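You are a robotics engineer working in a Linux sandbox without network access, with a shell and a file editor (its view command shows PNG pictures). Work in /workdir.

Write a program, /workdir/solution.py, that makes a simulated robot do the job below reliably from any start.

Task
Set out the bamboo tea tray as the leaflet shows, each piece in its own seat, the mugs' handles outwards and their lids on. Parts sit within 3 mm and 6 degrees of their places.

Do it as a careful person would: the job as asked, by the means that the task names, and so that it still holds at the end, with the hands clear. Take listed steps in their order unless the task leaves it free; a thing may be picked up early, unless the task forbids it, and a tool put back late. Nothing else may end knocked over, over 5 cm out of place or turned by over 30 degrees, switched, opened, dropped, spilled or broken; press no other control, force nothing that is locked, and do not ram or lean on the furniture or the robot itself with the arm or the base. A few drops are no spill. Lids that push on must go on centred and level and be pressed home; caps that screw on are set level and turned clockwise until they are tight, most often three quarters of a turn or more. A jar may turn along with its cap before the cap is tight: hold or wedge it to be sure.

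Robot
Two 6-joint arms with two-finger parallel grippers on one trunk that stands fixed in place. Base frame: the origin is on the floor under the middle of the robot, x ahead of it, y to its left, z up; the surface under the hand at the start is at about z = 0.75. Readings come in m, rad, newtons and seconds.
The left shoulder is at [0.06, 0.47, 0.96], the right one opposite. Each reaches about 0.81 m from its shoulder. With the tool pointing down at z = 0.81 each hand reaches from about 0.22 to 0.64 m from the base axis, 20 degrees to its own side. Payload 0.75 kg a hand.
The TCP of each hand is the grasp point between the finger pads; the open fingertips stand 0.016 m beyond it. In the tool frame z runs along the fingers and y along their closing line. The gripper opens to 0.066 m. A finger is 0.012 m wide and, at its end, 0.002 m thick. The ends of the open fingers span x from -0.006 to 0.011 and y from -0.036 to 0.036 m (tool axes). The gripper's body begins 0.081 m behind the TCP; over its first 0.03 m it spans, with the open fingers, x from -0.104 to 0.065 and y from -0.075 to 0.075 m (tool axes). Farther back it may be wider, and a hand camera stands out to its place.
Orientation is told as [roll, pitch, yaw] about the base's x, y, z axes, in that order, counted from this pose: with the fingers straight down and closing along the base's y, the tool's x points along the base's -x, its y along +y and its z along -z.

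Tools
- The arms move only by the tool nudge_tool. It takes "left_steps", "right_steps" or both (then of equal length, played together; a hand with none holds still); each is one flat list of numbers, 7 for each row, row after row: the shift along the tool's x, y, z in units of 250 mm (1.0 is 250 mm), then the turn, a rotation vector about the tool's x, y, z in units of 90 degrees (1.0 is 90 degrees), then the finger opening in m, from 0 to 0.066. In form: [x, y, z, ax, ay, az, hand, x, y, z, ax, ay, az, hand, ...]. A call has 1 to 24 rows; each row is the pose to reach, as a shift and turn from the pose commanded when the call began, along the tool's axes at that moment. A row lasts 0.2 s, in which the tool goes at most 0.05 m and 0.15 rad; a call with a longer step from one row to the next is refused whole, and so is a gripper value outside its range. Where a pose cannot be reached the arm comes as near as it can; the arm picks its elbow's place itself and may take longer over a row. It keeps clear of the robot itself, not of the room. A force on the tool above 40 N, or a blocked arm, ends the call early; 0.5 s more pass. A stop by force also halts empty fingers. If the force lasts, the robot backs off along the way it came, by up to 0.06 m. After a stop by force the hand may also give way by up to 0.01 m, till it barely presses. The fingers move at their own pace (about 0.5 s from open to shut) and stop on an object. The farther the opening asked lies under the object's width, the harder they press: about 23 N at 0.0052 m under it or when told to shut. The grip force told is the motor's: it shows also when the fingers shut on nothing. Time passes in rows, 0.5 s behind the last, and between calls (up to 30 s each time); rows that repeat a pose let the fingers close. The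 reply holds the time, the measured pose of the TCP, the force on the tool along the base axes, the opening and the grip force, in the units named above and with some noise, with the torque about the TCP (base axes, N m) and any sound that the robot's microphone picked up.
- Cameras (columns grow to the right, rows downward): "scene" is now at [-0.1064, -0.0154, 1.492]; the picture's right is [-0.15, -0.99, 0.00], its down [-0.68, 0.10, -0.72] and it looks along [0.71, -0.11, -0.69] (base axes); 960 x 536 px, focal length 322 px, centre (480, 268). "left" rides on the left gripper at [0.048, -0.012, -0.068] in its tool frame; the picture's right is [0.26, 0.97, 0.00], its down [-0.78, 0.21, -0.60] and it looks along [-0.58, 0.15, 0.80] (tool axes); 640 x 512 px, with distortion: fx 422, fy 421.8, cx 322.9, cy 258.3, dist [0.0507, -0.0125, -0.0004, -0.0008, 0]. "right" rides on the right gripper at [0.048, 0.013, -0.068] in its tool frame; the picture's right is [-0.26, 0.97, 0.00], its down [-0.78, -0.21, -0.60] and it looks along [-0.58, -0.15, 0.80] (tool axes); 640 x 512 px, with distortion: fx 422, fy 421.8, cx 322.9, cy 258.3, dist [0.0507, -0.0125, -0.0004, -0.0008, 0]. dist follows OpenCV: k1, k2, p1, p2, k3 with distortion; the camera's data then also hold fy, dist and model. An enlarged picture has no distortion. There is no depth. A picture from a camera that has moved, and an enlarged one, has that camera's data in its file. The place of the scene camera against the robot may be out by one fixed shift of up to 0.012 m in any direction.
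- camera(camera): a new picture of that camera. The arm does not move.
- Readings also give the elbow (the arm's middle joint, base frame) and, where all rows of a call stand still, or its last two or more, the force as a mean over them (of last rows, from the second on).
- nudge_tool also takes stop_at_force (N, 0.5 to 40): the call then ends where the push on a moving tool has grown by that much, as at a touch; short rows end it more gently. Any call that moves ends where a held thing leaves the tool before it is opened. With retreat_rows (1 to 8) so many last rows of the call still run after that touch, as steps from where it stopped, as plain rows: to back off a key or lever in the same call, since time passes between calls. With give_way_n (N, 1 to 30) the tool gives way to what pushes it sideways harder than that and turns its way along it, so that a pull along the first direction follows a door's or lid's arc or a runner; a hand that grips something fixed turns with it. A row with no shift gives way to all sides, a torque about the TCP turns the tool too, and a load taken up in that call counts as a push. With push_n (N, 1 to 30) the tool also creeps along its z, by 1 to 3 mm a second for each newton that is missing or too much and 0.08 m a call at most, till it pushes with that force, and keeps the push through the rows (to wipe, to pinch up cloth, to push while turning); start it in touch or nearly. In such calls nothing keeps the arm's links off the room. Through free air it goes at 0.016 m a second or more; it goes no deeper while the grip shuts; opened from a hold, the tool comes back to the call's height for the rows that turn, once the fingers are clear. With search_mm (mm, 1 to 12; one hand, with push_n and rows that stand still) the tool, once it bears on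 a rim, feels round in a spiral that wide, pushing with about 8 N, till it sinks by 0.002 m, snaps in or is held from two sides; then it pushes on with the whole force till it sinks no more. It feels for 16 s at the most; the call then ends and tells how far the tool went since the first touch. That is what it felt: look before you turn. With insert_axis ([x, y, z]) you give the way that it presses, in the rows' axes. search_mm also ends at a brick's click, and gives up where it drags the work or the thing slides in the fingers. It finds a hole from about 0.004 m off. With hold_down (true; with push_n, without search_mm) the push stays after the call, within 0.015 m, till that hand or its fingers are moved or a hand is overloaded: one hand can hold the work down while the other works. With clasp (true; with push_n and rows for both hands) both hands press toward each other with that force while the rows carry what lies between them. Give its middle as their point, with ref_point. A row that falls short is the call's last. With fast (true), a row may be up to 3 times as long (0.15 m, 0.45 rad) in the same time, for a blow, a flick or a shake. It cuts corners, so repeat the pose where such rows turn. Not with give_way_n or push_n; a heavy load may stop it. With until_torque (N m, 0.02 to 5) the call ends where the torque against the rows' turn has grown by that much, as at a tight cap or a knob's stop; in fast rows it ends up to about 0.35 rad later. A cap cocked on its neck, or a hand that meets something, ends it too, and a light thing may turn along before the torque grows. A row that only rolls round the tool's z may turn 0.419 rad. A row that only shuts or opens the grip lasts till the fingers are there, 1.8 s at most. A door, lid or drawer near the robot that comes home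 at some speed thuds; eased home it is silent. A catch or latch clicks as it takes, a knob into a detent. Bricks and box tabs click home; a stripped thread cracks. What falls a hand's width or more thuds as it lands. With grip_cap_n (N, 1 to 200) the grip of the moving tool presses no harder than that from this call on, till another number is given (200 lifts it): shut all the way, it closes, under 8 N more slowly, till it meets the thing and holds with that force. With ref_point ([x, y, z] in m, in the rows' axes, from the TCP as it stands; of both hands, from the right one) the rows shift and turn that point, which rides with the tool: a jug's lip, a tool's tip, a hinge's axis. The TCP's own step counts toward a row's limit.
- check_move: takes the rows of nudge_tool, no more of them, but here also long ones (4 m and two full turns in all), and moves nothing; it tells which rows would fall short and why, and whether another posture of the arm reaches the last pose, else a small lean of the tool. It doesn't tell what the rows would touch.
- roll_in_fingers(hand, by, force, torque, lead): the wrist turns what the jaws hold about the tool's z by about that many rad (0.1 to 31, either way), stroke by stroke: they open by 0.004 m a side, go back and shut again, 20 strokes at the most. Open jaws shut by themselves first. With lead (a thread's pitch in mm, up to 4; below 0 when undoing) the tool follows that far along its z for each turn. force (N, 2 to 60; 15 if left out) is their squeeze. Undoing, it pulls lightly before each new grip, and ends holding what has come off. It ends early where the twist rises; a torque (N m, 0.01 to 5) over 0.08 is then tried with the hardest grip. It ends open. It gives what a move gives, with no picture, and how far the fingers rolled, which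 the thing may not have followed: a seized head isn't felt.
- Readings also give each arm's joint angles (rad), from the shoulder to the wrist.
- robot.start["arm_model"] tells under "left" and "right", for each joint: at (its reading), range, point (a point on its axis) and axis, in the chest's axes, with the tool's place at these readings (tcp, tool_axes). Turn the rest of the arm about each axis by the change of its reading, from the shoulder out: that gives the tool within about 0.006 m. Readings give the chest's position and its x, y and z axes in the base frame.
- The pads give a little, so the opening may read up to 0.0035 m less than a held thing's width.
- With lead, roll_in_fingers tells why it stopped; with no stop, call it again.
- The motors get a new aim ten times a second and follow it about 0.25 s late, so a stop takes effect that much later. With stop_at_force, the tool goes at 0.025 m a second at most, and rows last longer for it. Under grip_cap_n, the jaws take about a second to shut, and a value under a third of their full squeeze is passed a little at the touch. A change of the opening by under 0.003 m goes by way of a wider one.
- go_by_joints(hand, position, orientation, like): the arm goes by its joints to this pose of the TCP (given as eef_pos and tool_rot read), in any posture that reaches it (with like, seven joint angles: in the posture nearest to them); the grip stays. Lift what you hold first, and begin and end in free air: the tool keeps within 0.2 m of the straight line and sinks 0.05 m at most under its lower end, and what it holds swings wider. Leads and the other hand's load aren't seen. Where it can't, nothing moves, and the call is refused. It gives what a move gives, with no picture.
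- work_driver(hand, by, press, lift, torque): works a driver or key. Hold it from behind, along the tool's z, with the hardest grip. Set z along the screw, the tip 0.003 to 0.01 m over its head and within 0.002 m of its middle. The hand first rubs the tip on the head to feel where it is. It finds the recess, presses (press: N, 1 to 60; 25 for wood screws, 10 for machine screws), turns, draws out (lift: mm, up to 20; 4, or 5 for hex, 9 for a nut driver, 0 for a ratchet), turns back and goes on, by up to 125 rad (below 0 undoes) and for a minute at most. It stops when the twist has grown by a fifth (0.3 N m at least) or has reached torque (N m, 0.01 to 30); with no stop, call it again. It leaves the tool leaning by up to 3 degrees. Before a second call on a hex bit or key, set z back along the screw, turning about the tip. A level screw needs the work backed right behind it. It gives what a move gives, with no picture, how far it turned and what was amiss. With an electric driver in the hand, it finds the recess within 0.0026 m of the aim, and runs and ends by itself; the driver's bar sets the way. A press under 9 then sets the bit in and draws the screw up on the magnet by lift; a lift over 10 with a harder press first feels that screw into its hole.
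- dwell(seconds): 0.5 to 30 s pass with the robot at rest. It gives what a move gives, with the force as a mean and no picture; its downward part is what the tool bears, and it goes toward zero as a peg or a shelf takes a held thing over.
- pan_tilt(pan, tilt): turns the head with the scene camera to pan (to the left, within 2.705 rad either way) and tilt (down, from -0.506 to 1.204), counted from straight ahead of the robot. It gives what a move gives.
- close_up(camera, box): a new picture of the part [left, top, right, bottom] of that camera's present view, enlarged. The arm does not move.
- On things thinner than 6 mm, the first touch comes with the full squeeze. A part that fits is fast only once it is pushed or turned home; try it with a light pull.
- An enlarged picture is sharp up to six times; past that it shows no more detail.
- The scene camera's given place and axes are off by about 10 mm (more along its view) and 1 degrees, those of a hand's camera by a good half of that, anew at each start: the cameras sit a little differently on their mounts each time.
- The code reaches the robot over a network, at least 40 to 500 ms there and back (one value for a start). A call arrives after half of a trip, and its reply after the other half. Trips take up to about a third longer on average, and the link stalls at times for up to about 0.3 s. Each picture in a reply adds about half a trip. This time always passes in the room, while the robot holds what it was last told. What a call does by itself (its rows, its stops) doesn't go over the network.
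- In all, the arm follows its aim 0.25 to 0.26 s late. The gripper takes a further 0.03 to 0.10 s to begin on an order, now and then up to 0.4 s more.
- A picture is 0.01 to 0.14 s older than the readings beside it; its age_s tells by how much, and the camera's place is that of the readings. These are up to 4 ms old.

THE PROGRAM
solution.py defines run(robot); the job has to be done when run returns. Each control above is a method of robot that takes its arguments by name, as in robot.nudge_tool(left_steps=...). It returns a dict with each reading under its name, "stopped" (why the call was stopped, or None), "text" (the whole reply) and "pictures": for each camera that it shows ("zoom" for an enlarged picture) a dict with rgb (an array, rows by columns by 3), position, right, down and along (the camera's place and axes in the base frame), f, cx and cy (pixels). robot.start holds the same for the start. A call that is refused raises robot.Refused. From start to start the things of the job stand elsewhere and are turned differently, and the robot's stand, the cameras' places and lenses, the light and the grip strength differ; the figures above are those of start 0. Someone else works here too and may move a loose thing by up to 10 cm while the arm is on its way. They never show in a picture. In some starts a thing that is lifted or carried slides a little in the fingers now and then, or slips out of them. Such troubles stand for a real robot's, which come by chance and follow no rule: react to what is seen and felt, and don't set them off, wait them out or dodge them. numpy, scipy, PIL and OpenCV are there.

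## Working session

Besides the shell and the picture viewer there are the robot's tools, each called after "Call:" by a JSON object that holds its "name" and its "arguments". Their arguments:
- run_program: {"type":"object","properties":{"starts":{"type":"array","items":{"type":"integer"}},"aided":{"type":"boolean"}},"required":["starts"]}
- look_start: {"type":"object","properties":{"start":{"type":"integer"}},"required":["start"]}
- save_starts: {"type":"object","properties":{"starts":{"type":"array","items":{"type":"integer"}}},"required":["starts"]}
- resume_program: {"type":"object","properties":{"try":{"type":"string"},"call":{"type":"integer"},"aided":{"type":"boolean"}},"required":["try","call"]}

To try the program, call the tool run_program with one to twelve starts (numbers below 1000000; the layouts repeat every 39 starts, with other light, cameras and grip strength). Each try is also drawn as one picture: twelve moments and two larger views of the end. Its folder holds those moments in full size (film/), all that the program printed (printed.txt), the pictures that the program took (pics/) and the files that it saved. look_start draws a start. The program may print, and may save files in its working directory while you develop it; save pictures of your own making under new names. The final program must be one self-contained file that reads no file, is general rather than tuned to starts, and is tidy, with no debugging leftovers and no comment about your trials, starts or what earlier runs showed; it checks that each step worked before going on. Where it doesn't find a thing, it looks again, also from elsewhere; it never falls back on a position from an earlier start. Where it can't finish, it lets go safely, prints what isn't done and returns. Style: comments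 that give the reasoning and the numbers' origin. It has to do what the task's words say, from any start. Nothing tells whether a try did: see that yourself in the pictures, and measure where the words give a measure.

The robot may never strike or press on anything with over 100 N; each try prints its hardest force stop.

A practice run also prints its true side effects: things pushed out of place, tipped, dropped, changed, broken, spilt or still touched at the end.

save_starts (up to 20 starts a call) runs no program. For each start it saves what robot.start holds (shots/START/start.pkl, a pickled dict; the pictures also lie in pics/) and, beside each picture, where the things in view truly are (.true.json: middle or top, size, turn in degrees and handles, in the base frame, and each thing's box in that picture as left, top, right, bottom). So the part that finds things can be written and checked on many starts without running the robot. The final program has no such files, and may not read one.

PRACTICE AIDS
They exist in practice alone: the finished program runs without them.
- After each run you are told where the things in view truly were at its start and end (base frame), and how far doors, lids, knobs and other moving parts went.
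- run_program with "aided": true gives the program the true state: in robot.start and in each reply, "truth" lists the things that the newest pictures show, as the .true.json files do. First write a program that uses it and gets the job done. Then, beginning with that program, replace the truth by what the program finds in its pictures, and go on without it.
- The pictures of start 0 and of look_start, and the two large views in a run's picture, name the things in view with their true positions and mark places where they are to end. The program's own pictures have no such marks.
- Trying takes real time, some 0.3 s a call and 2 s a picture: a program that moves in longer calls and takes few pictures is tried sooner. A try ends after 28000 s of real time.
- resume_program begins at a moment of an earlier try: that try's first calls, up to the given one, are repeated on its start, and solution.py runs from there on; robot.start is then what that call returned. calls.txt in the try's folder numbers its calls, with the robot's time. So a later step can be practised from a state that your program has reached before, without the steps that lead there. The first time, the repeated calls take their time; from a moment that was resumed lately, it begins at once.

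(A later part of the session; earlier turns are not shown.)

```bash
cd /workdir && cat src/l_job.py
```

```text
# --------------------------------------------------------------------------
# The job.
# --------------------------------------------------------------------------

def leaflet(tray):
    """The seats, step by step.  Within a step those come first that others would bar."""
    organiser = Seat("organiser", tray, (*ORGANISER_POCKET, 6), 10, 0.6)
    sticks = [Seat("coffee stick" if x > 70 else "sugar stick", tray, (x, y, 17), 23, 0.8, (0, 8))
              for x, y in STICK_HOLES]
    dividers = [Seat("divider", organiser, (0, y, 4), 36, 0.3, (0, 8, 16)) for y in DIVIDER_GROOVES]
    milk = [Seat("milk", tray, (x, y, 4), 12, 0.9) for x, y in MILK_POCKETS]
    cartons = [Seat(colour + " carton", organiser, (0, y, 4), 48, 0.7, (0, 8, 15, 22))
               for colour, y in (("red", 50), ("yellow", 0), ("green", -50))]
    spoons = [Seat("spoon", tray, (-50, y, 11), 8, 0.9) for y in SPOON_GROOVES]
    mugs = [Seat("mug", tray, (x, y, 4), 12, 0.9) for x, y in MUG_POCKETS[::-1]]
    infusers = [Seat("infuser", mug, (0, 0, 33), 52, 1.5) for mug in mugs]
    lids = [Seat("lid", infuser, (0, 0, 59), 5, 0.6) for infuser in infusers]
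    return [[organiser] + sticks, dividers + milk, cartons, spoons + mugs, infusers, lids]


# Out of the scene camera's sight of the counter, and clear of the wall beside it.
PARKED = {side: pose_of(FINGERS_DOWN, [0.24, 1.04 * SHOULDER[side][1], 1.13]) for side in SIDES}
# Focal lengths in pixels of enlarged scene pictures; the last is the sharpest there is.
WHOLE, TILE, FINE = 700, 1200, 1900


class Eyes:
    """Takes pictures and keeps the scene up to date."""

    def __init__(self, robot, scene):
        self.robot, self.scene, self.wide = robot, scene, None

    def open(self):
        """Points the head at the counter, where it then stays, and finds the tray and the mats."""
        scene = self.scene
        for pan, tilt in ((0, 0.85), (0.25, 0.75), (-0.25, 0.75)):
            self.robot.pan_tilt(pan=pan, tilt=tilt)
            picture = self.robot.camera(camera="scene")["pictures"]["scene"]
            scene.camera.put(told_pose(picture), spreads(1.2 * DEG, [8 * MM, 8 * MM, 12 * MM]))
            self.wide, scene.home = View(picture, scene.camera), None
            for _, pixel in list(Search(self.wide, scene).spots(scene.tray.kind, 2)):
                scene.home = self.wide.on_level(pixel, TABLE_Z + TRAY_TOP * MM)
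                scene.search([self.zoom(scene.home, TILE)], [scene.tray])
                if scene.tray.known:
                    scene.home = scene.tray.pose[:3, 3].copy()
                    return
        raise Trouble("the tray was not found")

    def zoom(self, point, focal):
        half = self.wide.size / 2 * self.wide.focal / focal
        middle = np.clip(self.wide.pixels(point) + 0.5, half, self.wide.size - half)
        box = [round(float(edge)) for edge in (*middle - half, *middle + half)]
        return View(self.robot.close_up(camera="scene", box=box)["pictures"]["zoom"], self.scene.camera)

    def survey(self):
        """Checks all things against three pictures of the counter and looks for the missing."""
        scene = self.scene
        views = [self.zoom(scene.home + [-0.02, y, 0.03], TILE) for y in (0, 0.38, -0.38)]
        for things in (scene.boards, scene.pieces):
            for view in views:
                scene.observe(view)
            for thing in things:
                thing.known &= thing.misses == 0 or thing is scene.tray
            missing = [thing for thing in things if not thing.known]
            if missing:
                scene.search(views, missing)
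        self.wide = View(self.robot.camera(camera="scene")["pictures"]["scene"], scene.camera)
        scene.chart(self.wide)

    def glance(self):
        """A quick check of the whole counter; anything amiss calls for a survey."""
        self.scene.observe(self.zoom(self.scene.home + [-0.02, 0, 0.03], WHOLE))
        if any(thing.misses for thing in self.scene.things()):
            self.survey()

    def check(self, arm, piece, closely=True):
        """Looks at a piece from the hand and from the head; tells whether it is as thought."""
        views = [arm.view()]
        verdicts = [self.scene.observe(views[0]).get(piece)]
        if closely or not verdicts[0]:
            views.append(self.zoom(piece.pose[:3, 3] + 10 * MM * Z, FINE))
            verdicts.append(self.scene.observe(views[1]).get(piece))
        return any(verdicts)


class Job:
    HOVER = 22 * MM  # over a piece or a rim, before a look has refined the estimate

    def __init__(self, robot):
        self.robot, self.scene = robot, Scene()
        self.scene.arms = [Arm(robot, self.scene.belief, side) for side in SIDES]
        self.arms = dict(zip(SIDES, self.scene.arms))
        self.eyes = Eyes(robot, self.scene)
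        self.steps = leaflet(self.scene.tray)
        self.seats = [seat for step in self.steps for seat in step]
        self.rng = np.random.default_rng(0)

    # ---- getting about

    @staticmethod
    def raised(side, pose, height):
        """A pose lifted to a height, and drawn in where the arm would not reach it there."""
        pose = shifted(pose, max(height - pose[2, 3], 0) * Z)
        wrist = pose[:3, 3] - WRIST_TO_TCP * pose[:3, 2] - SHOULDER[side]
        over = np.linalg.norm(wrist[:2]) - np.sqrt((ARM_SPAN - 3 * MM) ** 2 - wrist[2] ** 2)
        return shifted(pose, -max(over, 0) * unit(wrist * [1, 1, 0]))

    def travel(self, arm, pose):
        """Goes up, across and down, as low as is safe, so that what slips does not fall far."""
        terrain = Terrain(self.scene, [arm.held])
        points = hand_points(arm.side, round(max(arm.opening, arm.width), 2))
        if arm.held:
            points = np.vstack([points, apply(inv(arm.pose) @ arm.held.pose, arm.held.kind.skin)])
        tried = []
        for height in np.arange(0.8, 1.08, 0.02):
            ends = np.array([self.raised(arm.side, end, height) for end in (arm.pose, pose)])
            start, end = joints_for(arm.side, ends)[0]
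            tools = np.array([chain(arm.side, joints)[0] for joints in
                              np.linspace(start, end, int(np.abs(end - start).max() / 0.04) + 2)])
            tried.append((terrain.headroom(tools, points)[:, 4].min(), ends))
            if tried[-1][0] > 15 * MM:
                break
        ends = max(tried, key=lambda entry: entry[0])[1]
        arm.move([arm.linkage.readings_for(stop)[0] for stop in (*ends, pose)], Arm.TRAVEL)
        if arm.held:
            arm.held.loosen(arm.held.nudge(0.4))

    def park(self, arm):
        if np.linalg.norm(arm.miss(PARKED[arm.side])) > 0.06:
            self.travel(arm, PARKED[arm.side])
            self.resync(arm)

    def resync(self, arm):
        """Rows count from an aim that is never told; a move by joints makes it known again."""
        joints = joints_for(arm.side, PARKED[arm.side])[0]
        for lift in (0, 0.03, -0.03):
            try:
                return arm.jump(joints - [0, lift, 0, 0, 0, 0])
            except self.robot.Refused:
                continue

    def vantage(self, arm, point):
        """Takes the open hand to where its camera has a point before it, and returns the view."""
        count = 600
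        rots = (about(2, self.rng.uniform(-np.pi, np.pi, count)) @ about(1, self.rng.uniform(0, 0.7, count))
                @ FINGERS_DOWN @ about(2, self.rng.uniform(-np.pi, np.pi, count)))
        tools = np.tile(np.eye(4), (count, 1, 1))
        tools[:, :3, :3] = rots
        # The camera sees best what lies beyond and between the fingertips.
        tools[:, :3, 3] = point - rots @ apply(arm.mount, np.array([0, -0.03, 0.24]))
        cost = effort(arm.side, tools) + self.rng.uniform(0, 0.7, count)
        for index in np.argsort(cost)[:min(np.isfinite(cost).sum(), 40)]:
            room = Terrain(self.scene).headroom(tools[index, None], hand_points(arm.side, WIDE_OPEN))
            if room[0, 4] > 30 * MM:
                self.park(self.arms[other_side(arm.side)])
                arm.opening = WIDE_OPEN
                self.travel(arm, tools[index])
                return arm.view()
        return None

    def calibrate(self, arm):
        """Learns how a hand and its camera truly lie, from the fingers and the tray in its view."""
        toward = np.sign(SHOULDER[arm.side][1])
        for x, y in ((-0.03, 0.06), (-0.05, 0.0), (0.02, 0.1), (0.0, 0.3), (-0.1, 0.33)):
            view = self.vantage(arm, self.scene.home + [x, toward * y, 0.02])
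            if view:
                self.scene.follow_fingers(view, arm)
                self.scene.observe(view)
                missing = [piece for piece in self.scene.pieces if not piece.known]
                if missing and y > 0.2:
                    self.scene.search([view], missing)

    # ---- handling a piece

    @staticmethod
    def way_out(piece, pose, tool, width):
        """The direction in which open fingers leave a piece: out of a hollow, else upward."""
        if width < 7 * MM and piece.name in ("mug", "organiser"):
            return pose[:3, 2]
        return unit(Z - tool[2, 1] * tool[:3, 1])

    def above(self, piece, pose, tool, width):
        """Two tool poses on the way to a grip: clear of the piece's top, and just short of it."""
        near = shifted(tool, 16 * MM * self.way_out(piece, pose, tool, width))
        top = apply(pose, piece.kind.skin)[:, 2].max()
        return shifted(near, max(top + self.HOVER - apply(near, PAD)[2], 8 * MM) * Z), near

    def gripped_now(self, piece, leg):
        """The pose in which a leg's grip will hold a piece, by the latest estimate."""
        now = piece.kind.aligned(piece.pose, leg.origin)
        if np.linalg.norm(now[:3, 3] - leg.origin[:3, 3]) > 8 * MM or turn_angle(now, leg.origin) > 0.2:
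            raise Trouble(f"the {piece.name} lies otherwise than thought")
        return now @ inv(leg.origin) @ leg.gripped

    def close_on(self, arm, piece, leg):
        """Shuts the fingers and checks by their width that they hold the piece."""
        pose = self.gripped_now(piece, leg)
        arm.set_fingers(0)
        if not max(leg.width - 6 * MM, 0.2 * MM) < arm.width < leg.width + 3 * MM:
            piece.misses += 1
            raise Trouble(f"the {arm.side} hand missed the {piece.name}")
        arm.held, arm.held_width, arm.linkage.load = piece, arm.width, piece.kind.mass
        piece.put(pose, piece.slack(3 * DEG, 1.5 * MM), arm.linkage)

    def let_go(self, arm, opening):
        arm.held, arm.linkage.load = None, 0.0
        arm.set_fingers(opening)

    def pick(self, arm, piece, leg):
        arm.opening = leg.opening
        self.travel(arm, self.above(piece, leg.gripped, leg.gripped @ leg.grip, leg.width)[0])
        if not self.eyes.check(arm, piece, closely=False):
            raise Trouble(f"the {piece.name} is not where it was")
        pose = self.gripped_now(piece, leg)
        hover, near = self.above(piece, pose, pose @ leg.grip, leg.width)
        arm.glide([hover, near], Arm.APPROACH)
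        self.scene.observe(arm.view())
        tool = self.gripped_now(piece, leg) @ leg.grip
        arm.glide([shifted(tool, 0.7 * (near[:3, 3] - tool[:3, 3])), tool], 1.5 * Arm.CREEP, free=False)
        arm.settle(tool, 1.2 * MM)
        fast = self.scene.is_held_fast(piece)
        self.close_on(arm, piece, leg)
        arm.glide([shifted(arm.pose, (36 if fast else 20) * MM * Z)], 2 * Arm.CREEP, free=False)

    def grip_of(self, arm, leg):
        """The tool's pose in the held piece's frame, by the latest estimate."""
        return inv(arm.held.kind.aligned(arm.held.pose, arm.pose @ inv(leg.grip))) @ arm.pose

    def check_held(self, arm):
        if not self.eyes.check(arm, arm.held):
            raise Trouble(f"the {arm.held.name} is not in the {arm.side} hand as thought")

    def pass_over(self, giver, taker, piece, leg):
        take = leg.taker
        self.travel(giver, leg.target @ leg.grip)
        self.check_held(giver)
        giver.glide([leg.target @ self.grip_of(giver, leg)], Arm.APPROACH)
        taker.opening = take.opening
        for back in (0.1, 0.035, 0.015, 0):
            tool = self.gripped_now(piece, take) @ take.grip @ pose_of(pos=-back * Z)
            if back == 0.1:
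                self.travel(taker, tool)
                continue
            taker.glide([tool], Arm.APPROACH if back else Arm.CREEP * 2)
            giver.view()
            if back:
                self.eyes.check(taker, piece, closely=back > 0.02)
        taker.settle(tool, 1 * MM)
        self.close_on(taker, piece, take)
        self.let_go(giver, leg.opening + 4 * MM)
        giver.glide([giver.pose @ pose_of(pos=-0.06 * Z)], Arm.APPROACH)
        self.park(giver)

    def put_down(self, arm, piece, leg, route):
        """Lowers a piece into its seat or onto a spot, and draws the open hand clear."""
        seat = route.seat
        depth, slack = (seat.depth, seat.slack) if leg.seated else (0.0, 3 * MM)

        def target():
            return seat.kind.aligned(seat.pose(), leg.target) if leg.seated else leg.target

        def tool_at(height):
            return shifted(target(), height * Z) @ self.grip_of(arm, leg)

        self.travel(arm, tool_at(depth + self.HOVER))
        self.check_held(arm)
        entered = max(depth - 7 * MM, leg.drop)
        for attempt in range(8):
            arm.glide([tool_at(depth + 10 * MM), tool_at(depth + 3.5 * MM)], 1.5 * Arm.CREEP)
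            if leg.seated:
                self.check_held(arm)
                foot = apply(inv(arm.pose), piece.pose[:3, 3])
                arm.settle(tool_at(depth + 2.5 * MM), slack, foot)
            arm.glide([tool_at(entered)], Arm.CREEP, free=False)
            if not leg.seated:
                break
            piece.loosen(piece.nudge(0.7))
            seat.carrier().loosen(seat.carrier().nudge(0.3))
            self.check_held(arm)
            if piece.pose[2, 3] - target()[2, 3] < (entered + depth) / 2:
                break
        else:
            raise Trouble(f"the {piece.name} does not go into its seat")
        if entered > leg.drop:
            arm.glide([tool_at(leg.drop)], 1.5 * Arm.CREEP, free=False)
        pose = shifted(piece.pose, (target()[2, 3] - piece.pose[2, 3]) * Z)
        self.let_go(arm, leg.opening)
        piece.put(pose, piece.slack(2 * DEG, 1.2 * MM), seat.carrier() if leg.seated else None)
        arm.glide(self.above(piece, pose, arm.pose, leg.width)[::-1], Arm.APPROACH, free=False)
        self.eyes.check(arm, piece)

    def carry(self, route, leg):
        arm, other, piece = self.arms[leg.side], self.arms[other_side(leg.side)], route.piece
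        self.park(other)
        self.pick(arm, piece, leg)
        if leg.taker:
            self.pass_over(arm, other, piece, leg)
            arm, leg = other, leg.taker
        self.put_down(arm, piece, leg, route)

    def recover(self):
        """After trouble: lets go low over what is below, backs off and looks at everything."""
        for arm in self.scene.arms:
            piece = arm.held
            if piece and arm.width > 0.2 * MM:
                terrain = Terrain(self.scene, [piece])
                fall = min(terrain.headroom(piece.pose[None], piece.kind.skin)[0, 0],
                           terrain.headroom(arm.pose[None], hand_points(arm.side, 0.02))[0, 1])
                with contextlib.suppress(Trouble):
                    arm.glide([shifted(arm.pose, -max(fall, 0) * Z)], 2 * Arm.CREEP, free=False)
            if piece:
                piece.put(piece.pose, piece.nudge(3))
            with contextlib.suppress(Trouble):
                if np.linalg.norm(arm.miss(PARKED[arm.side])) > 0.06:
                    self.let_go(arm, max(arm.opening, arm.width + 2 * FINGER_GAP))
                    arm.glide([self.raised(arm.side, arm.pose, arm.pose[2, 3] + 0.05)], Arm.APPROACH, False)
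                    self.park(arm)
        self.eyes.survey()

    # ---- the whole

    def review(self):
        """Notes which seats are filled.  The limits leave a margin for the estimate's error."""
        for seat in self.seats:
            seat.piece = None
            if seat.carrier() is not None:
                for piece in self.scene.pieces:
                    if piece.known and piece.kind is seat.kind:
                        way, angle = seat.error(piece)
                        if np.linalg.norm(way * [1, 1, 0.7]) < 2.6 * MM and angle < 5 * DEG:
                            seat.piece = piece

    def next_route(self, seats):
        """The cheapest route of a loose piece to the first of some seats that has one."""
        seated = [seat.piece for seat in self.seats]
        for seat in seats:
            routes = [Route(self.scene, piece, seat, self.rng) for piece in self.scene.pieces
                      if piece.known and piece.kind is seat.kind and piece not in seated]
            legs = [(route, leg) for route in routes for leg in [route.first_leg()] if leg]
            if legs:
                return min(legs, key=lambda pair: pair[1].cost)
        return None

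    def begin(self):
        for arm in self.scene.arms:
            self.resync(arm)
        self.eyes.open()
        self.eyes.survey()
        for arm in self.scene.arms:
            self.calibrate(arm)

    def work(self):
        tries = collections.Counter()
        while True:
            self.review()
            wanted = [[seat for seat in step if not seat.piece and seat.carrier() and tries[seat] < 5]
                      for step in self.steps]
            seats = next(filter(None, wanted), None)
            if not seats:
                return
            found = self.next_route(seats)
            tries.update([found[0].seat] if found else seats)
            try:
                if not found:
                    raise Trouble("no route")
                self.carry(*found)
            except Trouble:
                self.recover()


def run(robot):
    job = Job(robot)
    job.begin()
    job.work()
    for arm in job.scene.arms:
        job.park(arm)
    for seat in job.seats:
        if not seat.piece:
            print(f"Not done: a {seat.kind.name} is not in its seat.")
```

```bash
cd /workdir && cat src/g_search.py; cat build.sh exp/hooks.py exp/mode.py exp/lg.sh
```

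```text
# --------------------------------------------------------------------------
# Finding things whose place is not known.  Colour tells where to try, outlines
# of the ways a thing can lie are slid over these spots, and the best are fitted.
# --------------------------------------------------------------------------

# Each paint's two hue numbers and their scatter, measured inside fitted outlines.
# The first three are the backdrop, by which a camera's colour cast is judged.
HUES = {COUNTER: (0.26, 0.06, 0.06, 0.025), BAMBOO: (0.49, 0.11, 0.08, 0.03),
        FELT: (-0.28, 0.06, 0.05, 0.025), WOOD: (0.60, -0.035, 0.2, 0.04),
        CHINA: (0.02, 0.03, 0.10, 0.025), FOIL: (-0.66, 0.03, 0.12, 0.04),
        RED: (0.74, -0.32, 0.18, 0.08), YELLOW: (0.92, 0.35, 0.15, 0.07),
        GREEN: (-0.05, 0.46, 0.12, 0.10)}
# Leans in degrees, each with the number of directions to try it in: upright,
# then lying or propped on a mat's edge, then propped on anything.
LEANS = ([(0, 1)], [(0, 1), (16, 6)], [(32, 9), (50, 12)])


@functools.cache
def stances(kind, stage):
    """The orientations to try for a thing at a stage of the search."""
    if kind.is_board:
        return [turn(a * Z) for a in np.arange(-30, 31, 3) * DEG]
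    step = min(13 * MM / kind.mesh.radius, 20 * DEG) * (1.5 if stage == 2 else 1.0)
    yaws = np.linspace(0, 2 * np.pi, 2 * round(np.pi / step), endpoint=False)
    found = {}
    for rest, (lean, count) in itertools.product(kind.rests[:1 if stage == 0 else 9], LEANS[stage]):
        for way, yaw in itertools.product(np.arange(count) * 2 * np.pi / count, yaws):
            rot = turn(lean * DEG * (turn(way * Z) @ X)) @ turn(yaw * Z) @ upright_turn(rest)
            if kind.spins == 0 or kind.twins:
                key = 4 * rot[:, 2]
            elif kind.name in ("spoon", "organiser"):  # a long thing's roll hardly shows
                key = np.concatenate([rest, 7 * rot[:, kind.spins - 1]])
            else:
                key = 4 * np.concatenate([np.outer(axis, axis).ravel() for axis in rot.T])
            found.setdefault(tuple(np.round(key, 0) + 0.0), rot)
    return list(found.values())


def silhouette(view, bodies):
    """The pixels that some bodies cover."""
    mask = np.zeros(view.size[::-1], np.uint8)
    for body in bodies:
        points, triangles = apply(body.pose, body.mesh.points), body.mesh.triangles
        corners = np.round(view.pixels(points).clip(-9e3, 9e3)).astype(np.int32)[triangles]
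        shown = (view.local(points)[triangles, 2].min(axis=1) > 0.003) & np.all(
            (corners.max(axis=1) >= 0) & (corners.min(axis=1) < view.size), axis=1)
        for triangle in corners[shown]:
            cv2.fillConvexPoly(mask, triangle, 1)
    return mask


def widened(mask, pixels):
    return cv2.dilate(mask, np.ones((2 * pixels + 1,) * 2, np.uint8))


class Search:
    """One picture, made ready for looking for things in it."""

    WAYS = 8  # directions of edges

    def __init__(self, view, scene):
        self.view, self.scene = view, scene
        light, hue = brightness_and_hue(log_colour(cv2.GaussianBlur(view.soft, (0, 0), 0.5)))
        grid = np.moveaxis(np.indices(view.size // 4), 0, -1).swapaxes(0, 1) * 4 + 1.5
        foot, top = (view.on_level(grid, TABLE_Z + z) for z in (0, 70 * MM))
        area = scene.on_counter(foot) | scene.on_counter(top) & (foot[..., 0] > top[..., 0] - 0.1)
        area &= view.rays(grid) @ view.pose[2, :3] < 0
        self.free = cv2.resize(area.astype(np.uint8), view.size, interpolation=cv2.INTER_NEAREST) > 0
        self.cover([body for body in scene.bodies() if body not in scene.boards])
        self.explained = np.zeros(self.free.shape, np.uint8)
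        for board in scene.boards:
            if board.known:
                u, v = np.round(Edges(view, board, [], 2.0, 3000).pixels).astype(int).T
                self.explained[v, u] = 1
        self.explained = widened(self.explained, 2)
        hue = (hue - self.colour_cast(hue[self.free][::7])).astype(np.float32)
        near = np.array([1 / (1 + ((hue[..., 0] - a) / wide) ** 2 / 3
                              + ((hue[..., 1] - b) / narrow) ** 2 / 3) ** 4
                         for a, b, wide, narrow in HUES.values()])
        self.paints = dict(zip(HUES, (near / (near.sum(axis=0) + 0.005)).astype(np.float16)))
        layers = np.dstack([light, 1.6 * hue]).astype(np.float32)
        dx, dy = (cv2.Sobel(layers, cv2.CV_32F, k, 1 - k) / 4 for k in (1, 0))
        steps = np.array([np.sum((float(np.cos(a)) * dx + float(np.sin(a)) * dy) ** 2, axis=-1)
                          for a in np.arange(self.WAYS) * np.pi / self.WAYS])
        strongest = steps.max(axis=0) + 1e-9
        self.steps = (255 * (steps / strongest) ** 4 * strongest / (strongest + 0.07 ** 2)).astype(np.uint8)

    @staticmethod
    def colour_cast(hues):
        """The least shift that brings the most pixels onto the backdrop's hues."""
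        counts = np.histogram2d(*hues.T, bins=(200, 100), range=((-1, 1), (-0.5, 0.5)))[0]
        counts = np.sqrt(cv2.GaussianBlur(counts, (0, 0), 1.5, sigmaY=3) / max(len(hues), 1))
        i, j = np.mgrid[-22:23, -12:13]
        score = sum(counts[i + round(100 * a) + 100, j + round(100 * b) + 50]
                    for a, b, _, _ in list(HUES.values())[:3]) * np.exp(-(i ** 2 + j ** 2) / 900)
        return (np.array([i.flat[score.argmax()], j.flat[score.argmax()]]) + 0.5) / 100

    def cover(self, bodies):
        self.free &= widened(silhouette(self.view, bodies), 1) == 0

    def paint_of(self, colours):
        return sum(self.paints[colour].astype(np.float32) for colour in colours) * self.free

    def painted(self, kind, pose):
        """How much more of a thing's colour there is inside its outline than just outside."""
        inside = silhouette(self.view, [Body(kind.mesh, pose)])
        around = (widened(inside, 5) > widened(inside, 2)) & self.free
        paint, shown = self.paint_of(kind.colours), (inside > 0) & self.free
        return (paint[shown].sum() / max(shown.sum(), 0.3 * inside.sum(), 1)
                - paint[around].sum() / max(around.sum(), 1))

    def spots(self, kind, most):
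        """Pixels about which there is much of a thing's colour, each with its promise."""
        view = self.view
        scale = view.focal / np.linalg.norm(view.on_level(view.centre, TABLE_Z + kind.mesh.middle[2])
                                            - view.pose[:3, 3])
        shrink = max(1.0, scale * kind.girth / 6)
        reach = scale * kind.mesh.radius / shrink
        for colour in kind.colours:
            paint = cv2.resize(self.paint_of([colour]), None, fx=1 / shrink, fy=1 / shrink,
                               interpolation=cv2.INTER_AREA)
            # Colour that goes on far beyond the thing's size belongs to something larger.
            paint = (cv2.GaussianBlur(paint, (0, 0), 0.25 * scale * kind.girth / shrink)
                     - (not kind.is_board) * cv2.GaussianBlur(paint, (0, 0), reach))
            for _ in range(most):
                _, top, _, at = cv2.minMaxLoc(paint)
                if top < 0.13:
                    break
                cv2.circle(paint, at, round(reach), 0, -1)
                pixel = np.minimum((np.array(at) + 0.5) * shrink, view.size - 1)
                whole = view.inside(pixel, 0.7 * reach * shrink)
                yield top * (1.0 if whole else 0.5) * (1.0 if colour == kind.colours[0] else 0.6), pixel

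    def resting(self, kind, rot, pixel):
        """The pose in which a thing lies on what is under it, with its middle at a pixel."""
        middle = rot @ kind.mesh.middle
        height = TABLE_Z + middle[2] - (kind.skin @ rot[2]).min()
        height -= self.scene.gap(kind, pose_of(rot, self.view.on_level(pixel, height) - middle))
        return pose_of(rot, self.view.on_level(pixel, height) - middle)

    def guesses(self, kind, spot, stage):
        """The best few poses about a spot, by how their outlines and colour suit the picture."""
        view = self.view
        level = self.resting(kind, np.eye(3), spot)
        radius = view.focal * kind.mesh.radius / view.local(apply(level, kind.mesh.middle))[2]
        pitch, half = max(radius / 22, 1.0), 56  # a window about the spot, one cell per pitch
        width = 2 * half + 1
        warp = np.column_stack([pitch * np.eye(2), spot - half * pitch])

        def window(image):
            cut = cv2.warpAffine(image, warp, (width, width),
                                 flags=cv2.INTER_NEAREST | cv2.WARP_INVERSE_MAP)
            return cv2.GaussianBlur(cut.astype(np.float32), (0, 0), 0.8)

        def cells(points):
            return (np.round((view.pixels(points) - spot) / pitch).clip(-35, 35).astype(int)
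                    + half) @ [1, width]

        steps = np.ravel([window(widened(step, round(pitch / 2))) for step in self.steps]) / 255
        paint = window(self.paint_of(kind.colours)).ravel()
        shifts = np.array([(u, v) for u in range(-20, 21) for v in range(-20, 21)
                           if u * u + v * v < 400 and (u + v) % 2 == 0])
        moves, inner, scored = shifts @ [1, width], kind.skin[::len(kind.skin) // 30], []
        for rot in stances(kind, stage):
            middle = rot @ kind.mesh.middle
            height = level[2, 3] + middle[2] - (kind.skin @ rot[2]).min()
            pose = pose_of(rot, view.on_level(spot, height) - middle)
            points, normals = outline_points(view, Body(kind.mesh, pose), 2.0, 70)
            if len(points) > 10:
                ways = np.round(np.arctan2(normals[:, 1], normals[:, 0]) * self.WAYS / np.pi)
                edge = cells(points) + ways.astype(int) % self.WAYS * width ** 2
                score = (steps[edge[:, None] + moves].mean(axis=0)
                         + 0.5 * paint[cells(apply(pose, inner))[:, None] + moves].mean(axis=0))
                scored.append((score.max(), rot, spot + pitch * shifts[score.argmax()]))
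        scored.sort(key=lambda entry: -entry[0])
        chosen = [(rot, pixel) for _, rot, pixel in scored if rot[2, 2] > 0.9][:1]
        for _, rot, pixel in scored:
            if len(chosen) < 2 + 2 * stage and all(kind.apart(rot, r) > 25 * DEG for r, _ in chosen):
                chosen.append((rot, pixel))
        return [self.resting(kind, rot, pixel) for rot, pixel in chosen]

    def tried(self, kind, pose, prior):
        """A fit, with a merit that also asks for the right colour and for room to lie there."""
        link = np.linalg.solve(twist_map(pose), self.view.camera.sway())
        if not self.scene.tray.known:  # till then the camera's own place is in doubt too
            prior = prior + link @ self.scene.belief.cov @ link.T
        fit = Fit(self.view, kind.mesh, pose, prior, self.scene.bodies())
        fit.view, fit.merit = self.view, 0.0
        if fit.support > 0.3 and self.scene.has_room(kind, fit.pose):
            u, v = np.round(fit.pixels).clip(0, self.view.size - 1).astype(int).T
            fresh = 1 - np.average(self.explained[v, u], weights=fit.confirmed)
            whole = self.view.inside(self.view.pixels(apply(fit.pose, kind.skin))).mean()
            fit.parts = (fit.support, self.painted(kind, fit.pose), fit.count / fit.total, fresh, whole)
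            fit.merit = fit.support * np.prod(np.clip(
                [self.painted(kind, fit.pose) / kind.plain, 0.55 + fit.count / fit.total,
                 1.4 * fresh, 0.1 + whole + 0.4 * kind.is_board], 0, 1))
        return fit

    def best(self, kind, spot, stage):
        """The fit about a spot that explains the most of the picture's edges."""
        prior = spreads(7 * DEG, 3 * MM, kind.mesh.middle)
        if kind.is_board:
            prior = spreads([0.005, 0.005, 0.04], [8 * MM, 8 * MM, 2 * MM])
        elif stage == 0:
            prior = spreads(np.array([1.5, 1.5, 7]) * DEG, np.array([3, 3, 1.5]) * MM, kind.mesh.middle)
        fits = [self.tried(kind, pose, prior) for pose in self.guesses(kind, spot, stage)]
        best = max(fits, key=Fit.evidence, default=None)
        if best and best.merit > 0.45:
            fits += [self.tried(kind, best.pose @ twin, prior) for twin in kind.twins]
        return max(fits, key=Fit.evidence, default=None)
#!/bin/sh
# build.sh dev|final : joins src/*.py into solution.py (dev adds the logging hooks)
cd /workdir
if [ "$1" = final ]; then cat src/*.py > solution.py; else
  (echo "import os; os.environ.update(OMP_NUM_THREADS='1',OPENBLAS_NUM_THREADS='1')"; cat src/*.py exp/hooks.py) > solution.py; fi
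python3 -c "compile(open('/workdir/solution.py').read(),'s','exec')" && wc -l solution.py


# ===== development hooks (not part of the final program) =====
import pickle as _pk, time as _t, traceback as _tb, json as _js, glob as _gl
cv2.setNumThreads(1)
np.set_printoptions(precision=1, suppress=True, linewidth=200)
_S = dict(log=None, t=0.0, truth=None, job=None, pic=0, calls=0)
_TN = {'bamboo':'tray','infuser mug':'mug','tea infuser':'infuser','lid':'lid','spoon':'spoon','organiser':'organiser','divider':'divider','milk':'milk','breakfast':'red carton','masala':'yellow carton','mint':'green carton','sugar':'sugar stick','coffee':'coffee stick'}
def L(*a):
    if _S['log']: print('%6.1f c%d' % (_S['t'], _S['calls']), *a, file=_S['log'], flush=True)
class _Robot:
    def __init__(s, r): s.r = r; s.start = r.start; s.Refused = r.Refused
    def __getattr__(s, n):
        f = getattr(s.r, n)
        def g(**k):
            _S['calls'] += 1
            try: rep = f(**k)
            except s.Refused as e: L('REFUSED', n, str(e)[:200]); raise
            _S['t'] = rep.get('time', _S['t']); _S['truth'] = rep.get('truth', _S['truth']); _S['rep'] = rep
            if rep.get('stopped'): L('STOPPED', rep['stopped'])
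            if n == 'nudge_tool':
                extra = [l for l in rep['text'].split('\n') if not l.startswith(('left', 'right', 'time', 'chest', 'head'))]
                if extra: L('TEXT', ' | '.join(extra)[:300])
            return rep
        return g
def _wrap(cls, name, before=None, after=None):
    f = getattr(cls, name)
    def g(self, *a, **k):
        if before: before(self, *a, **k)
        t0 = _t.process_time()
        try: r = f(self, *a, **k)
        except Trouble as e:
            if not getattr(e, 'seen', 0): L('TROUBLE in', name, e); e.seen = 1
            raise
        _S['dt'] = _t.process_time() - t0
        if after: after(self, r, *a, **k)
        return r
    setattr(cls, name, g)
def _short(t): return ''.join(w[:3] for w in t.name.split())
def _state(sc): return dict(things=[(t.name, t.known, t.pose.copy()) for t in sc.boards + sc.pieces], home=sc.home)
def _after_observe(sc, res, view):
    _S['pic'] += 1
    if not hasattr(view, 'tag'): return
    L('  see', view.tag, ' '.join('%s:%.2f%s' % (_short(t), t.fit.support, '' if x else '!') for t, x in res.items() if x is not None))
    with open('looks.pkl', 'ab') as f:
        _pk.dump(dict(_state(sc), tag=view.tag, cam=view.pose.copy(), arms=[(a.side, a.pose.copy(), a.width, a.linkage.places.copy()) for a in sc.arms]), f)
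def _tag(self, v, *a, **k): v.tag = '%d_%s' % (_S['calls'], getattr(self, 'side', 'zoom'))
def _tilt(T): return np.degrees(np.arccos(np.clip(-T[2, 2], -1, 1)))
def _legtext(l):
    return '%s cost %.1f w%.0f pad%s lean %.0f>%.0f %s' % (l.side, l.cost, l.width * 1e3, apply(l.grip, PAD) * 1e3, _tilt(l.gripped @ l.grip), _tilt(l.target @ l.grip),
        ('HAND ' + _legtext(l.taker)) if l.taker else 'seat drop %.0f' % (l.drop * 1e3) if l.seated else 'relay %s' % (l.target[:3, 3] * 1e3))
def _after_check(self, r, arm, piece, *a, **k):
    o = ''
    c = _S.get('carry')
    if c and c[0].piece is piece:
        leg = c[1].taker if c[1].taker and c[1].taker.side == arm.side else c[1]
        if arm.held: o += ' inhand %s' % (six_of(inv(leg.grip) @ _S['job'].grip_of(arm, leg)) * [57.3, 57.3, 57.3, 1e3, 1e3, 1e3])
        if leg.seated and (arm.held or piece.parent is not None):
            P = c[0].seat.pose(); o += ' toseat %s' % (six_of(inv(P) @ piece.kind.aligned(piece.pose, P)) * [57.3, 57.3, 57.3, 1e3, 1e3, 1e3])
    L(' check', piece.name, r, o, _truth(piece))
def _truth(piece):
    if not _S['truth']: return ''
    c = [t for t in _S['truth'] if any(k in t['name'] and v == piece.name for k, v in _TN.items())]
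    if not c: return ''
    t = min(c, key=lambda t: np.linalg.norm(np.array(t['centre']) - piece.middle))
    return 'est-true %s tilt %.0f/%s' % ((piece.middle - t['centre']) * 1e3, np.degrees(np.arccos(piece.pose[2, 2])), t['tilt'])
def _after_move(arm, r, path, pace, free=True):
    T = arm.linkage.at(path[-1])[0]
    L('   move %s pace %.1f miss %s dq %s F %s w %.1f' % (arm.side[0], pace * 1e3, arm.miss(T) * 1e3, (path[-1] - arm.joints) * 1e3, np.array(_S['rep'][arm.side + '_wrist_force']), arm.width * 1e3))
def _after_survey(self, r):
    sc = self.scene
    L('SURVEY missing', [t.name for t in sc.boards + sc.pieces if not t.known], 'cpu %.0f' % _S['dt'])
    if not _S.get('surveyed'): _pk.dump(dict(_state(sc), clutter=sc.clutter[::3, ::3], ground=sc.open_ground[::3, ::3], cam=sc.camera.pose), open('survey.pkl', 'wb'))
    _S['surveyed'] = 1
def _before_carry(self, route, leg):
    _S['carry'] = route, leg
    L('CARRY', route.piece.name, route.piece.middle * 1e3, 'seat', route.seat.place * 1e3, _legtext(leg))
_wrap(Scene, 'observe', after=_after_observe)
_wrap(Scene, 'follow_fingers', after=lambda s, f, v, a: L('  fingers %.2f' % f.support, f.offset * 1e3))
_wrap(Scene, 'enter', after=lambda s, r, v, t, f, *a: L('  found', t.name, '%.2f' % f.merit, t.middle * 1e3, _truth(t)))
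_wrap(Arm, 'view', after=_tag); _wrap(Eyes, 'zoom', after=_tag)
_wrap(Arm, 'move', after=_after_move)
_wrap(Arm, 'set_fingers', after=lambda a, r, o: L('   fingers %s asked %.1f read %.1f' % (a.side[0], o * 1e3, a.width * 1e3)))
_wrap(Eyes, 'check', after=_after_check); _wrap(Eyes, 'survey', after=_after_survey)
_wrap(Job, 'carry', before=_before_carry)
_wrap(Job, 'next_route', after=lambda s, r, seats: L('plan cpu %.1f' % _S['dt'], 'NO ROUTE %s' % [x.kind.name for x in seats] if not r else ''))
_wrap(Job, 'recover', before=lambda s: L('RECOVER'))
_wrap(Job, '__init__', after=lambda s, *a: _S.update(job=s))
for _n in ('pick', 'pass_over', 'put_down'): _wrap(Job, _n, before=lambda s, *a, n=_n: L(' ' + n))
_run = run
def run(robot):
    _S['log'] = open('log.txt', 'w')
    try:
        exec(open('/workdir/exp/mode.py').read(), globals())
        mode(_Robot(robot))
    except Exception:
        L(_tb.format_exc()); print(_tb.format_exc()[-700:])
    L('END cpu %.0f' % _t.process_time())
import os
def mode(robot):
    start = int(os.getcwd().split('start')[-1])
    job = Job(robot); rng = np.random.default_rng(start)
    side = SIDES[start % 2]; arm = job.arms[side]; s = 1 if side == 'left' else -1
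    for a in job.scene.arms: job.resync(a)
    pose = pose_of(turn(-s*45*DEG*Z) @ turn(-25*DEG*Y) @ FINGERS_DOWN @ turn(0.6*Z), [0.48, s*0.04, 0.93])
    q0 = joints_for(side, pose)[0]; arm.move([q0], Arm.TRAVEL)
    tq = arm.linkage.torques; sag = arm.lag.at(tq, np.zeros(6)); band = sag - arm.lag.at(tq, np.ones(6))
    L('band', band*1e3, 'sag', sag*1e3)
    # rows per half cycle, first and last amplitude, half cycles
    V = {0: [(1,2.5,0.8,10),(1,2.0,0.8,10),(1,3.0,1.0,16),(2,1.6,0.7,8),(0,0,0,0)],
         1: [(1,2.5,0.8,10),(2,1.4,0.8,6),(2,2.0,0.8,10),(3,1.4,0.7,7),(0,0,0,0)],
         2: [(1,1.6,0.8,10),(1,2.0,0.8,20),(2,1.3,0.8,10),(2,1.6,0.9,4),(1,2.0,1.2,6)],
         3: [(1,1.6,0.8,10),(1,2.0,0.8,20),(2,1.6,0.7,8),(1,1.7,1.7,10),(1,2.0,1.2,6)]}[start]
    out = []
    for v in V:
        res = []
        for k in range(12):
            q = q0 + rng.normal(0, 0.002, 6); before = arm.joints
            if v[0]:
                aims = [q - sag + (-1)**i * a * band for i, a in enumerate(np.linspace(v[1], v[2], v[3])) for _ in range(v[0])]
                arm.play(aims + [q - sag])
            else: arm.move([q], Arm.APPROACH)
            if k % 2 == 0 or 1: arm.view() if k >= 6 else None
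            res.append(np.concatenate([arm.joints - q, apply(chain(side, arm.joints)[0], PAD) - apply(chain(side, q)[0], PAD), before - q]))
        res = np.array(res)[1:] * 1e3; out.append((v, res))
        L(v, 'mean', res[:, :9].mean(0), 'sd', res[:, :9].std(0), 'sd pic', res[5:, 6:9].std(0))
    _pk.dump(out, open('dither.pkl', 'wb'))
#!/bin/sh
# lg.sh run [from to] : the short log
awk -v a=${2:-0} -v b=${3:-99999} '{n=substr($2,2)+0} n>=a&&n<=b' runs/$1/log.txt | grep -E "CARRY|check|TROUBLE|fingers [lr]|SURVEY|NO ROUTE|STOP|REFUS|TEXT|found|Error|NOTE" | sed -e 's/  */ /g' -e 's/\[ /[/g' -e 's/ \]/]/g' -e 's/ check / /' | cut -c1-170
```

```bash
cd /workdir && cat exp/t_fing.py exp/ov.py exp/t_plan.py exp/dev.py; ls runs | tr '\n' ' '; df -h . | tail -1
```

```text
import sys; a=sys.argv; __name__='x'; exec(open('/workdir/exp/ov.py').read(),globals()); cv2.setNumThreads(1)
import copy
np.set_printoptions(precision=1,suppress=True,linewidth=200); rng=np.random.default_rng(0); ims=[]
CAM={'left':([0.048,-0.012,-0.068],[0.26,0.97,0],[-0.78,0.21,-0.6],[-0.58,0.15,0.8]),'right':([0.048,0.013,-0.068],[-0.26,0.97,0],[-0.78,-0.21,-0.6],[-0.58,-0.15,0.8])}
def silhouette_view(views):
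    light=np.max([v.soft.sum(axis=2) for v in views],axis=0)
    level=cv2.threshold(np.uint8(np.clip(35*np.log(light+1),0,255)),0,1,cv2.THRESH_OTSU)
    labels=cv2.connectedComponents(level[1])[1]
    bg=labels==np.bincount(labels[level[1]>0]).argmax()
    # half way between the finger and the background beside it
    near=np.ones((7,7)); part=(light-cv2.erode(light,near))/(cv2.dilate(light,near)-cv2.erode(light,near)+1)
    rim=cv2.dilate(np.uint8(bg),np.ones((5,5)))>cv2.erode(np.uint8(bg),np.ones((5,5)))
    out=copy.copy(views[-1]); out.soft=np.float32(BLACK+np.where(rim,part,bg)[...,None]*(np.array(COUNTER)-BLACK)); out.rgb=out.soft.astype(np.uint8); return out
for run in a[1:]:
    L=looks(run)
    for side in SIDES:
        nominal=pose_of(Rotation.from_matrix(np.column_stack(CAM[side][1:])).as_matrix(),CAM[side][0])
        pics=[load(picfile(run,n)) for n,d in L.items() if side in d['tag']][:3]
        v=silhouette_view([View(pic,Cam(told_pose(pic))) for pic in pics]); tool=v.pose@inv(nominal); mesh=finger_mesh(0.066)
        link=twist_map(nominal); doubt=link@spreads(0.6*DEG,[5*MM,5*MM,4*MM])@link.T
        fits=[Fit(v,mesh,tool@nominal@pose_of(pos=k*5*MM*Z)@inv(nominal),doubt,[]) for k in range(-6,7)]
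        f=max(fits,key=lambda f:f.support)
        print(run[-2:],side[0],np.array([100*f.support for f in fits]).astype(int),six_of(inv(nominal)@inv(f.pose)@tool@nominal)*1e3)
        b=Body(mesh,f.pose); ims.append(cv2.resize(draw(v,[b],[b],1)[60:460],None,fx=0.75,fy=0.75))
sheet('/workdir/tmp/a.png',ims,1930)
# ov.py run k crop tag tag ... : overlays of the estimate on the program's pictures -> tmp/a.png   (tag = call number)
exec(open('/workdir/exp/dev.py').read(),globals()); src('a_geom','c_mesh','c_things','d_view','e_kin','f_belief','g_search','h_scene','i_arm')
def looks(run):
    out={}
    with open('/workdir/runs/%s/looks.pkl'%run,'rb') as f:
        while True:
            try: d=pickle.load(f)
            except Exception: return out
            out[int(d['tag'].split('_')[0])]=d
def picfile(run,n):
    calls=[int(l.split()[0]) for l in open('/workdir/runs/%s/calls.txt'%run) if l.split()[-1] in ('camera','close_up')]
    g=sorted([f for f in glob.glob('/workdir/runs/%s/pics/*.png'%run) if '/000_' not in f],key=lambda f:int(os.path.basename(f).split('_')[0]))
    assert len(g)==len(calls),(len(g),len(calls)); return g[calls.index(n)]
class Cam:
    def __init__(s,p): s.pose=p
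def scene_of(run,d):
    v=View(load(picfile(run,int(d['tag'].split('_')[0]))),Cam(d['cam']))
    B=[]
    for n,k,p in d['things']:
        if k: b=Body(KINDS[n].mesh,p); B.append((n,b))
    F=[Body(finger_mesh(round(max(w,0),4)),p) for s,p,w,pl in d['arms']]
    V=[Body(HANDS[s],p,True) for s,p,w,pl in d['arms']]+[Body(finger_root_mesh(round(w,3)),p,True) for s,p,w,pl in d['arms']]
    return v,B,F,V
if __name__=='__main__':
    run,k,crop=sys.argv[1],float(sys.argv[2]),sys.argv[3]; L=looks(run); ims=[]
    for t in sys.argv[4:]:
        raw=t.endswith('r'); d=L[int(t.rstrip('r'))]; v,B,F,V=scene_of(run,d); bs=[b for n,b in B]
        im=draw(v,[] if raw else bs+F,bs+F+V,k,spacing=4)
        if crop!='0':
            w,h=map(int,crop.split('x')); c=v.size/2
            if 'zoom' not in d['tag']: c=v.pixels(apply([p for s,p,_,_ in d['arms'] if s in d['tag']][0],PAD))
            a=np.clip(c-[w/2,h/2],0,v.size-[w,h]); a=(a*k).astype(int); im=im[a[1]:a[1]+int(h*k),a[0]:a[0]+int(w*k)].copy()
        cv2.putText(im,d['tag'],(4,14),0,0.5,(0,255,255)); ims.append(im)
    sheet('/workdir/tmp/a.png',ims,1930)
# t_plan.py run... : plays the whole job on the surveyed scene, by teleporting, and prints the routes
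exec(open('/workdir/exp/dev.py').read(),globals()); src(*sorted(f[:-3] for f in os.listdir('/workdir/src') if f.endswith('.py')))
cv2.setNumThreads(1); np.set_printoptions(precision=0,suppress=True,linewidth=200)
def tilt(T): return np.degrees(np.arccos(np.clip(-T[2,2],-1,1)))
def legtext(l): return '%s%.1f w%.0f %.0f>%.0f%s'%(l.side[0].upper(),l.cost,l.width*1e3,tilt(l.gripped@l.grip),tilt(l.target@l.grip),(' H '+legtext(l.taker)) if l.taker else (' d%.0f'%(l.drop*1e3) if l.drop else '') if l.seated else ' relay')
def scene_from(run):
    d=pickle.load(open('/workdir/runs/%s/survey.pkl'%run,'rb'))
    f='/workdir/runs/%s/calibrated.pkl'%run
    c=pickle.load(open(f,'rb')) if os.path.exists(f) else d
    sc=Scene(); sc.home=d['home']; sc.clutter,sc.open_ground=(np.kron(x,np.ones((3,3),x.dtype)) for x in (d['clutter'],d['ground']))
    for t,(n,k,p) in zip(sc.boards+sc.pieces,d['things']):
        if k: t.put(p,np.eye(6)*1e-8)
    return sc
def job_from(run):
    job=Job.__new__(Job); job.scene=sc=scene_from(run); job.steps=leaflet(sc.tray); job.seats=[s for st in job.steps for s in st]; job.rng=np.random.default_rng(0); return job
if __name__=='__main__':
  for run in sys.argv[1:]:
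    job=job_from(run); sc=job.scene; out=[]; t0=time.time(); dead=set(); print('==',run,sc.home[:2]*1e3)
    for k in range(60):
        job.review()
        seats=next(filter(None,[[s for s in st if not s.piece and s.carrier() and s not in dead] for st in job.steps]),None)
        if not seats: break
        f=job.next_route(seats)
        if not f:
            out.append('NONE '+str([s.kind.name for s in seats])); dead|=set(seats); continue
        r,l=f; out.append(r.piece.name[:3]+':'+legtext(l)); l=l.taker or l
        r.piece.put(l.target,np.eye(6)*1e-8,r.seat.carrier() if l.seated else None)
    print(' | '.join(out),'%.0fs'%(time.time()-t0))
import json,pickle,glob,os,sys,time
def src(*names):
    for n in names: exec(compile(open('/workdir/src/'+n+'.py').read(),n,'exec'),globals())
def load(f):
    import cv2,numpy as np
    f=f[:-4] if f.endswith('.png') else f
    d=json.load(open(f+'.json')); d={k:np.array(v) if isinstance(v,list) else v for k,v in d.items()}; d['rgb']=cv2.imread(f+'.png')[...,::-1].copy(); return d
def draw(view,targets,bodies,k=1,gain=1.6,crop=None,spacing=3):
    im=(255*np.clip(view.rgb/255*gain,0,1)**0.8).astype(np.uint8)[...,::-1].copy()
    im=cv2.resize(im,None,fx=k,fy=k,interpolation=cv2.INTER_CUBIC if k>1 else cv2.INTER_AREA); P=[]
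    for t in targets:
        e=Edges(view,t,[b for b in bodies if b is not t],spacing,1500)
        if len(e):
            e.search(np.zeros((len(e),2)),3); off,w=e.matches(np.zeros(len(e)),1.0); P.append(e.pixels)
            for p,ww in zip((e.pixels+0.5)*k-0.5,w): cv2.circle(im,(int(round(p[0])),int(round(p[1]))),0 if k<2 else 1,(0,255,0) if ww>0.35 else (255,0,255),-1)
    if crop and P:
        P=np.vstack(P); a=np.maximum((P.min(0)-crop)*k,0).astype(int); b=((P.max(0)+crop)*k).astype(int); im=im[a[1]:b[1],a[0]:b[0]]
    return im
TRUE_NAME={'bamboo':'tray','infuser mug':'mug','tea infuser':'infuser','lid':'lid','spoon':'spoon','organiser':'organiser','divider':'divider','milk':'milk','breakfast':'red carton','masala':'yellow carton','mint':'green carton','sugar':'sugar stick','coffee':'coffee stick'}
def true_name(n):
    for k,v in TRUE_NAME.items():
        if k in n: return v
def compare(thing,truth):
    c=[t for t in truth if true_name(t['name'])==thing.name]
    if not c: return None
    t=min(c,key=lambda t:np.linalg.norm(np.array(t['centre'])-thing.middle)); return (thing.middle-t['centre'])*1e3,t
def sheet(out,ims,W=1700):
    rows=[[]]
    for i in ims:
        if sum(j.shape[1] for j in rows[-1])+i.shape[1]>W and rows[-1]: rows.append([])
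        rows[-1].append(i)
    R=[]
    for r in rows:
        h=max(i.shape[0] for i in r); R.append(np.hstack([np.pad(i,((0,h-i.shape[0]),(0,2),(0,0))) for i in r]))
    w=max(r.shape[1] for r in R)
    cv2.imwrite(out,np.vstack([np.pad(r,((0,2),(0,w-r.shape[1]),(0,0))) for r in R]))
002_start0 003_start2 004_start18 004_start2 004_start9 005_start15 005_start2 005_start3 006_start1 006_start2 006_start4 007_start0 007_start11 007_start14 007_start17 007_start18 007_start5 007_start9 008_start0 008_start1 008_start2 008_start3 008_start4 008_start5 008_start6 008_start7 009_start1 009_start2 009_start3 009_start6 010_start0 010_start1 010_start2 010_start3 /dev/vda        252G  2.3G   79G   3% /
```

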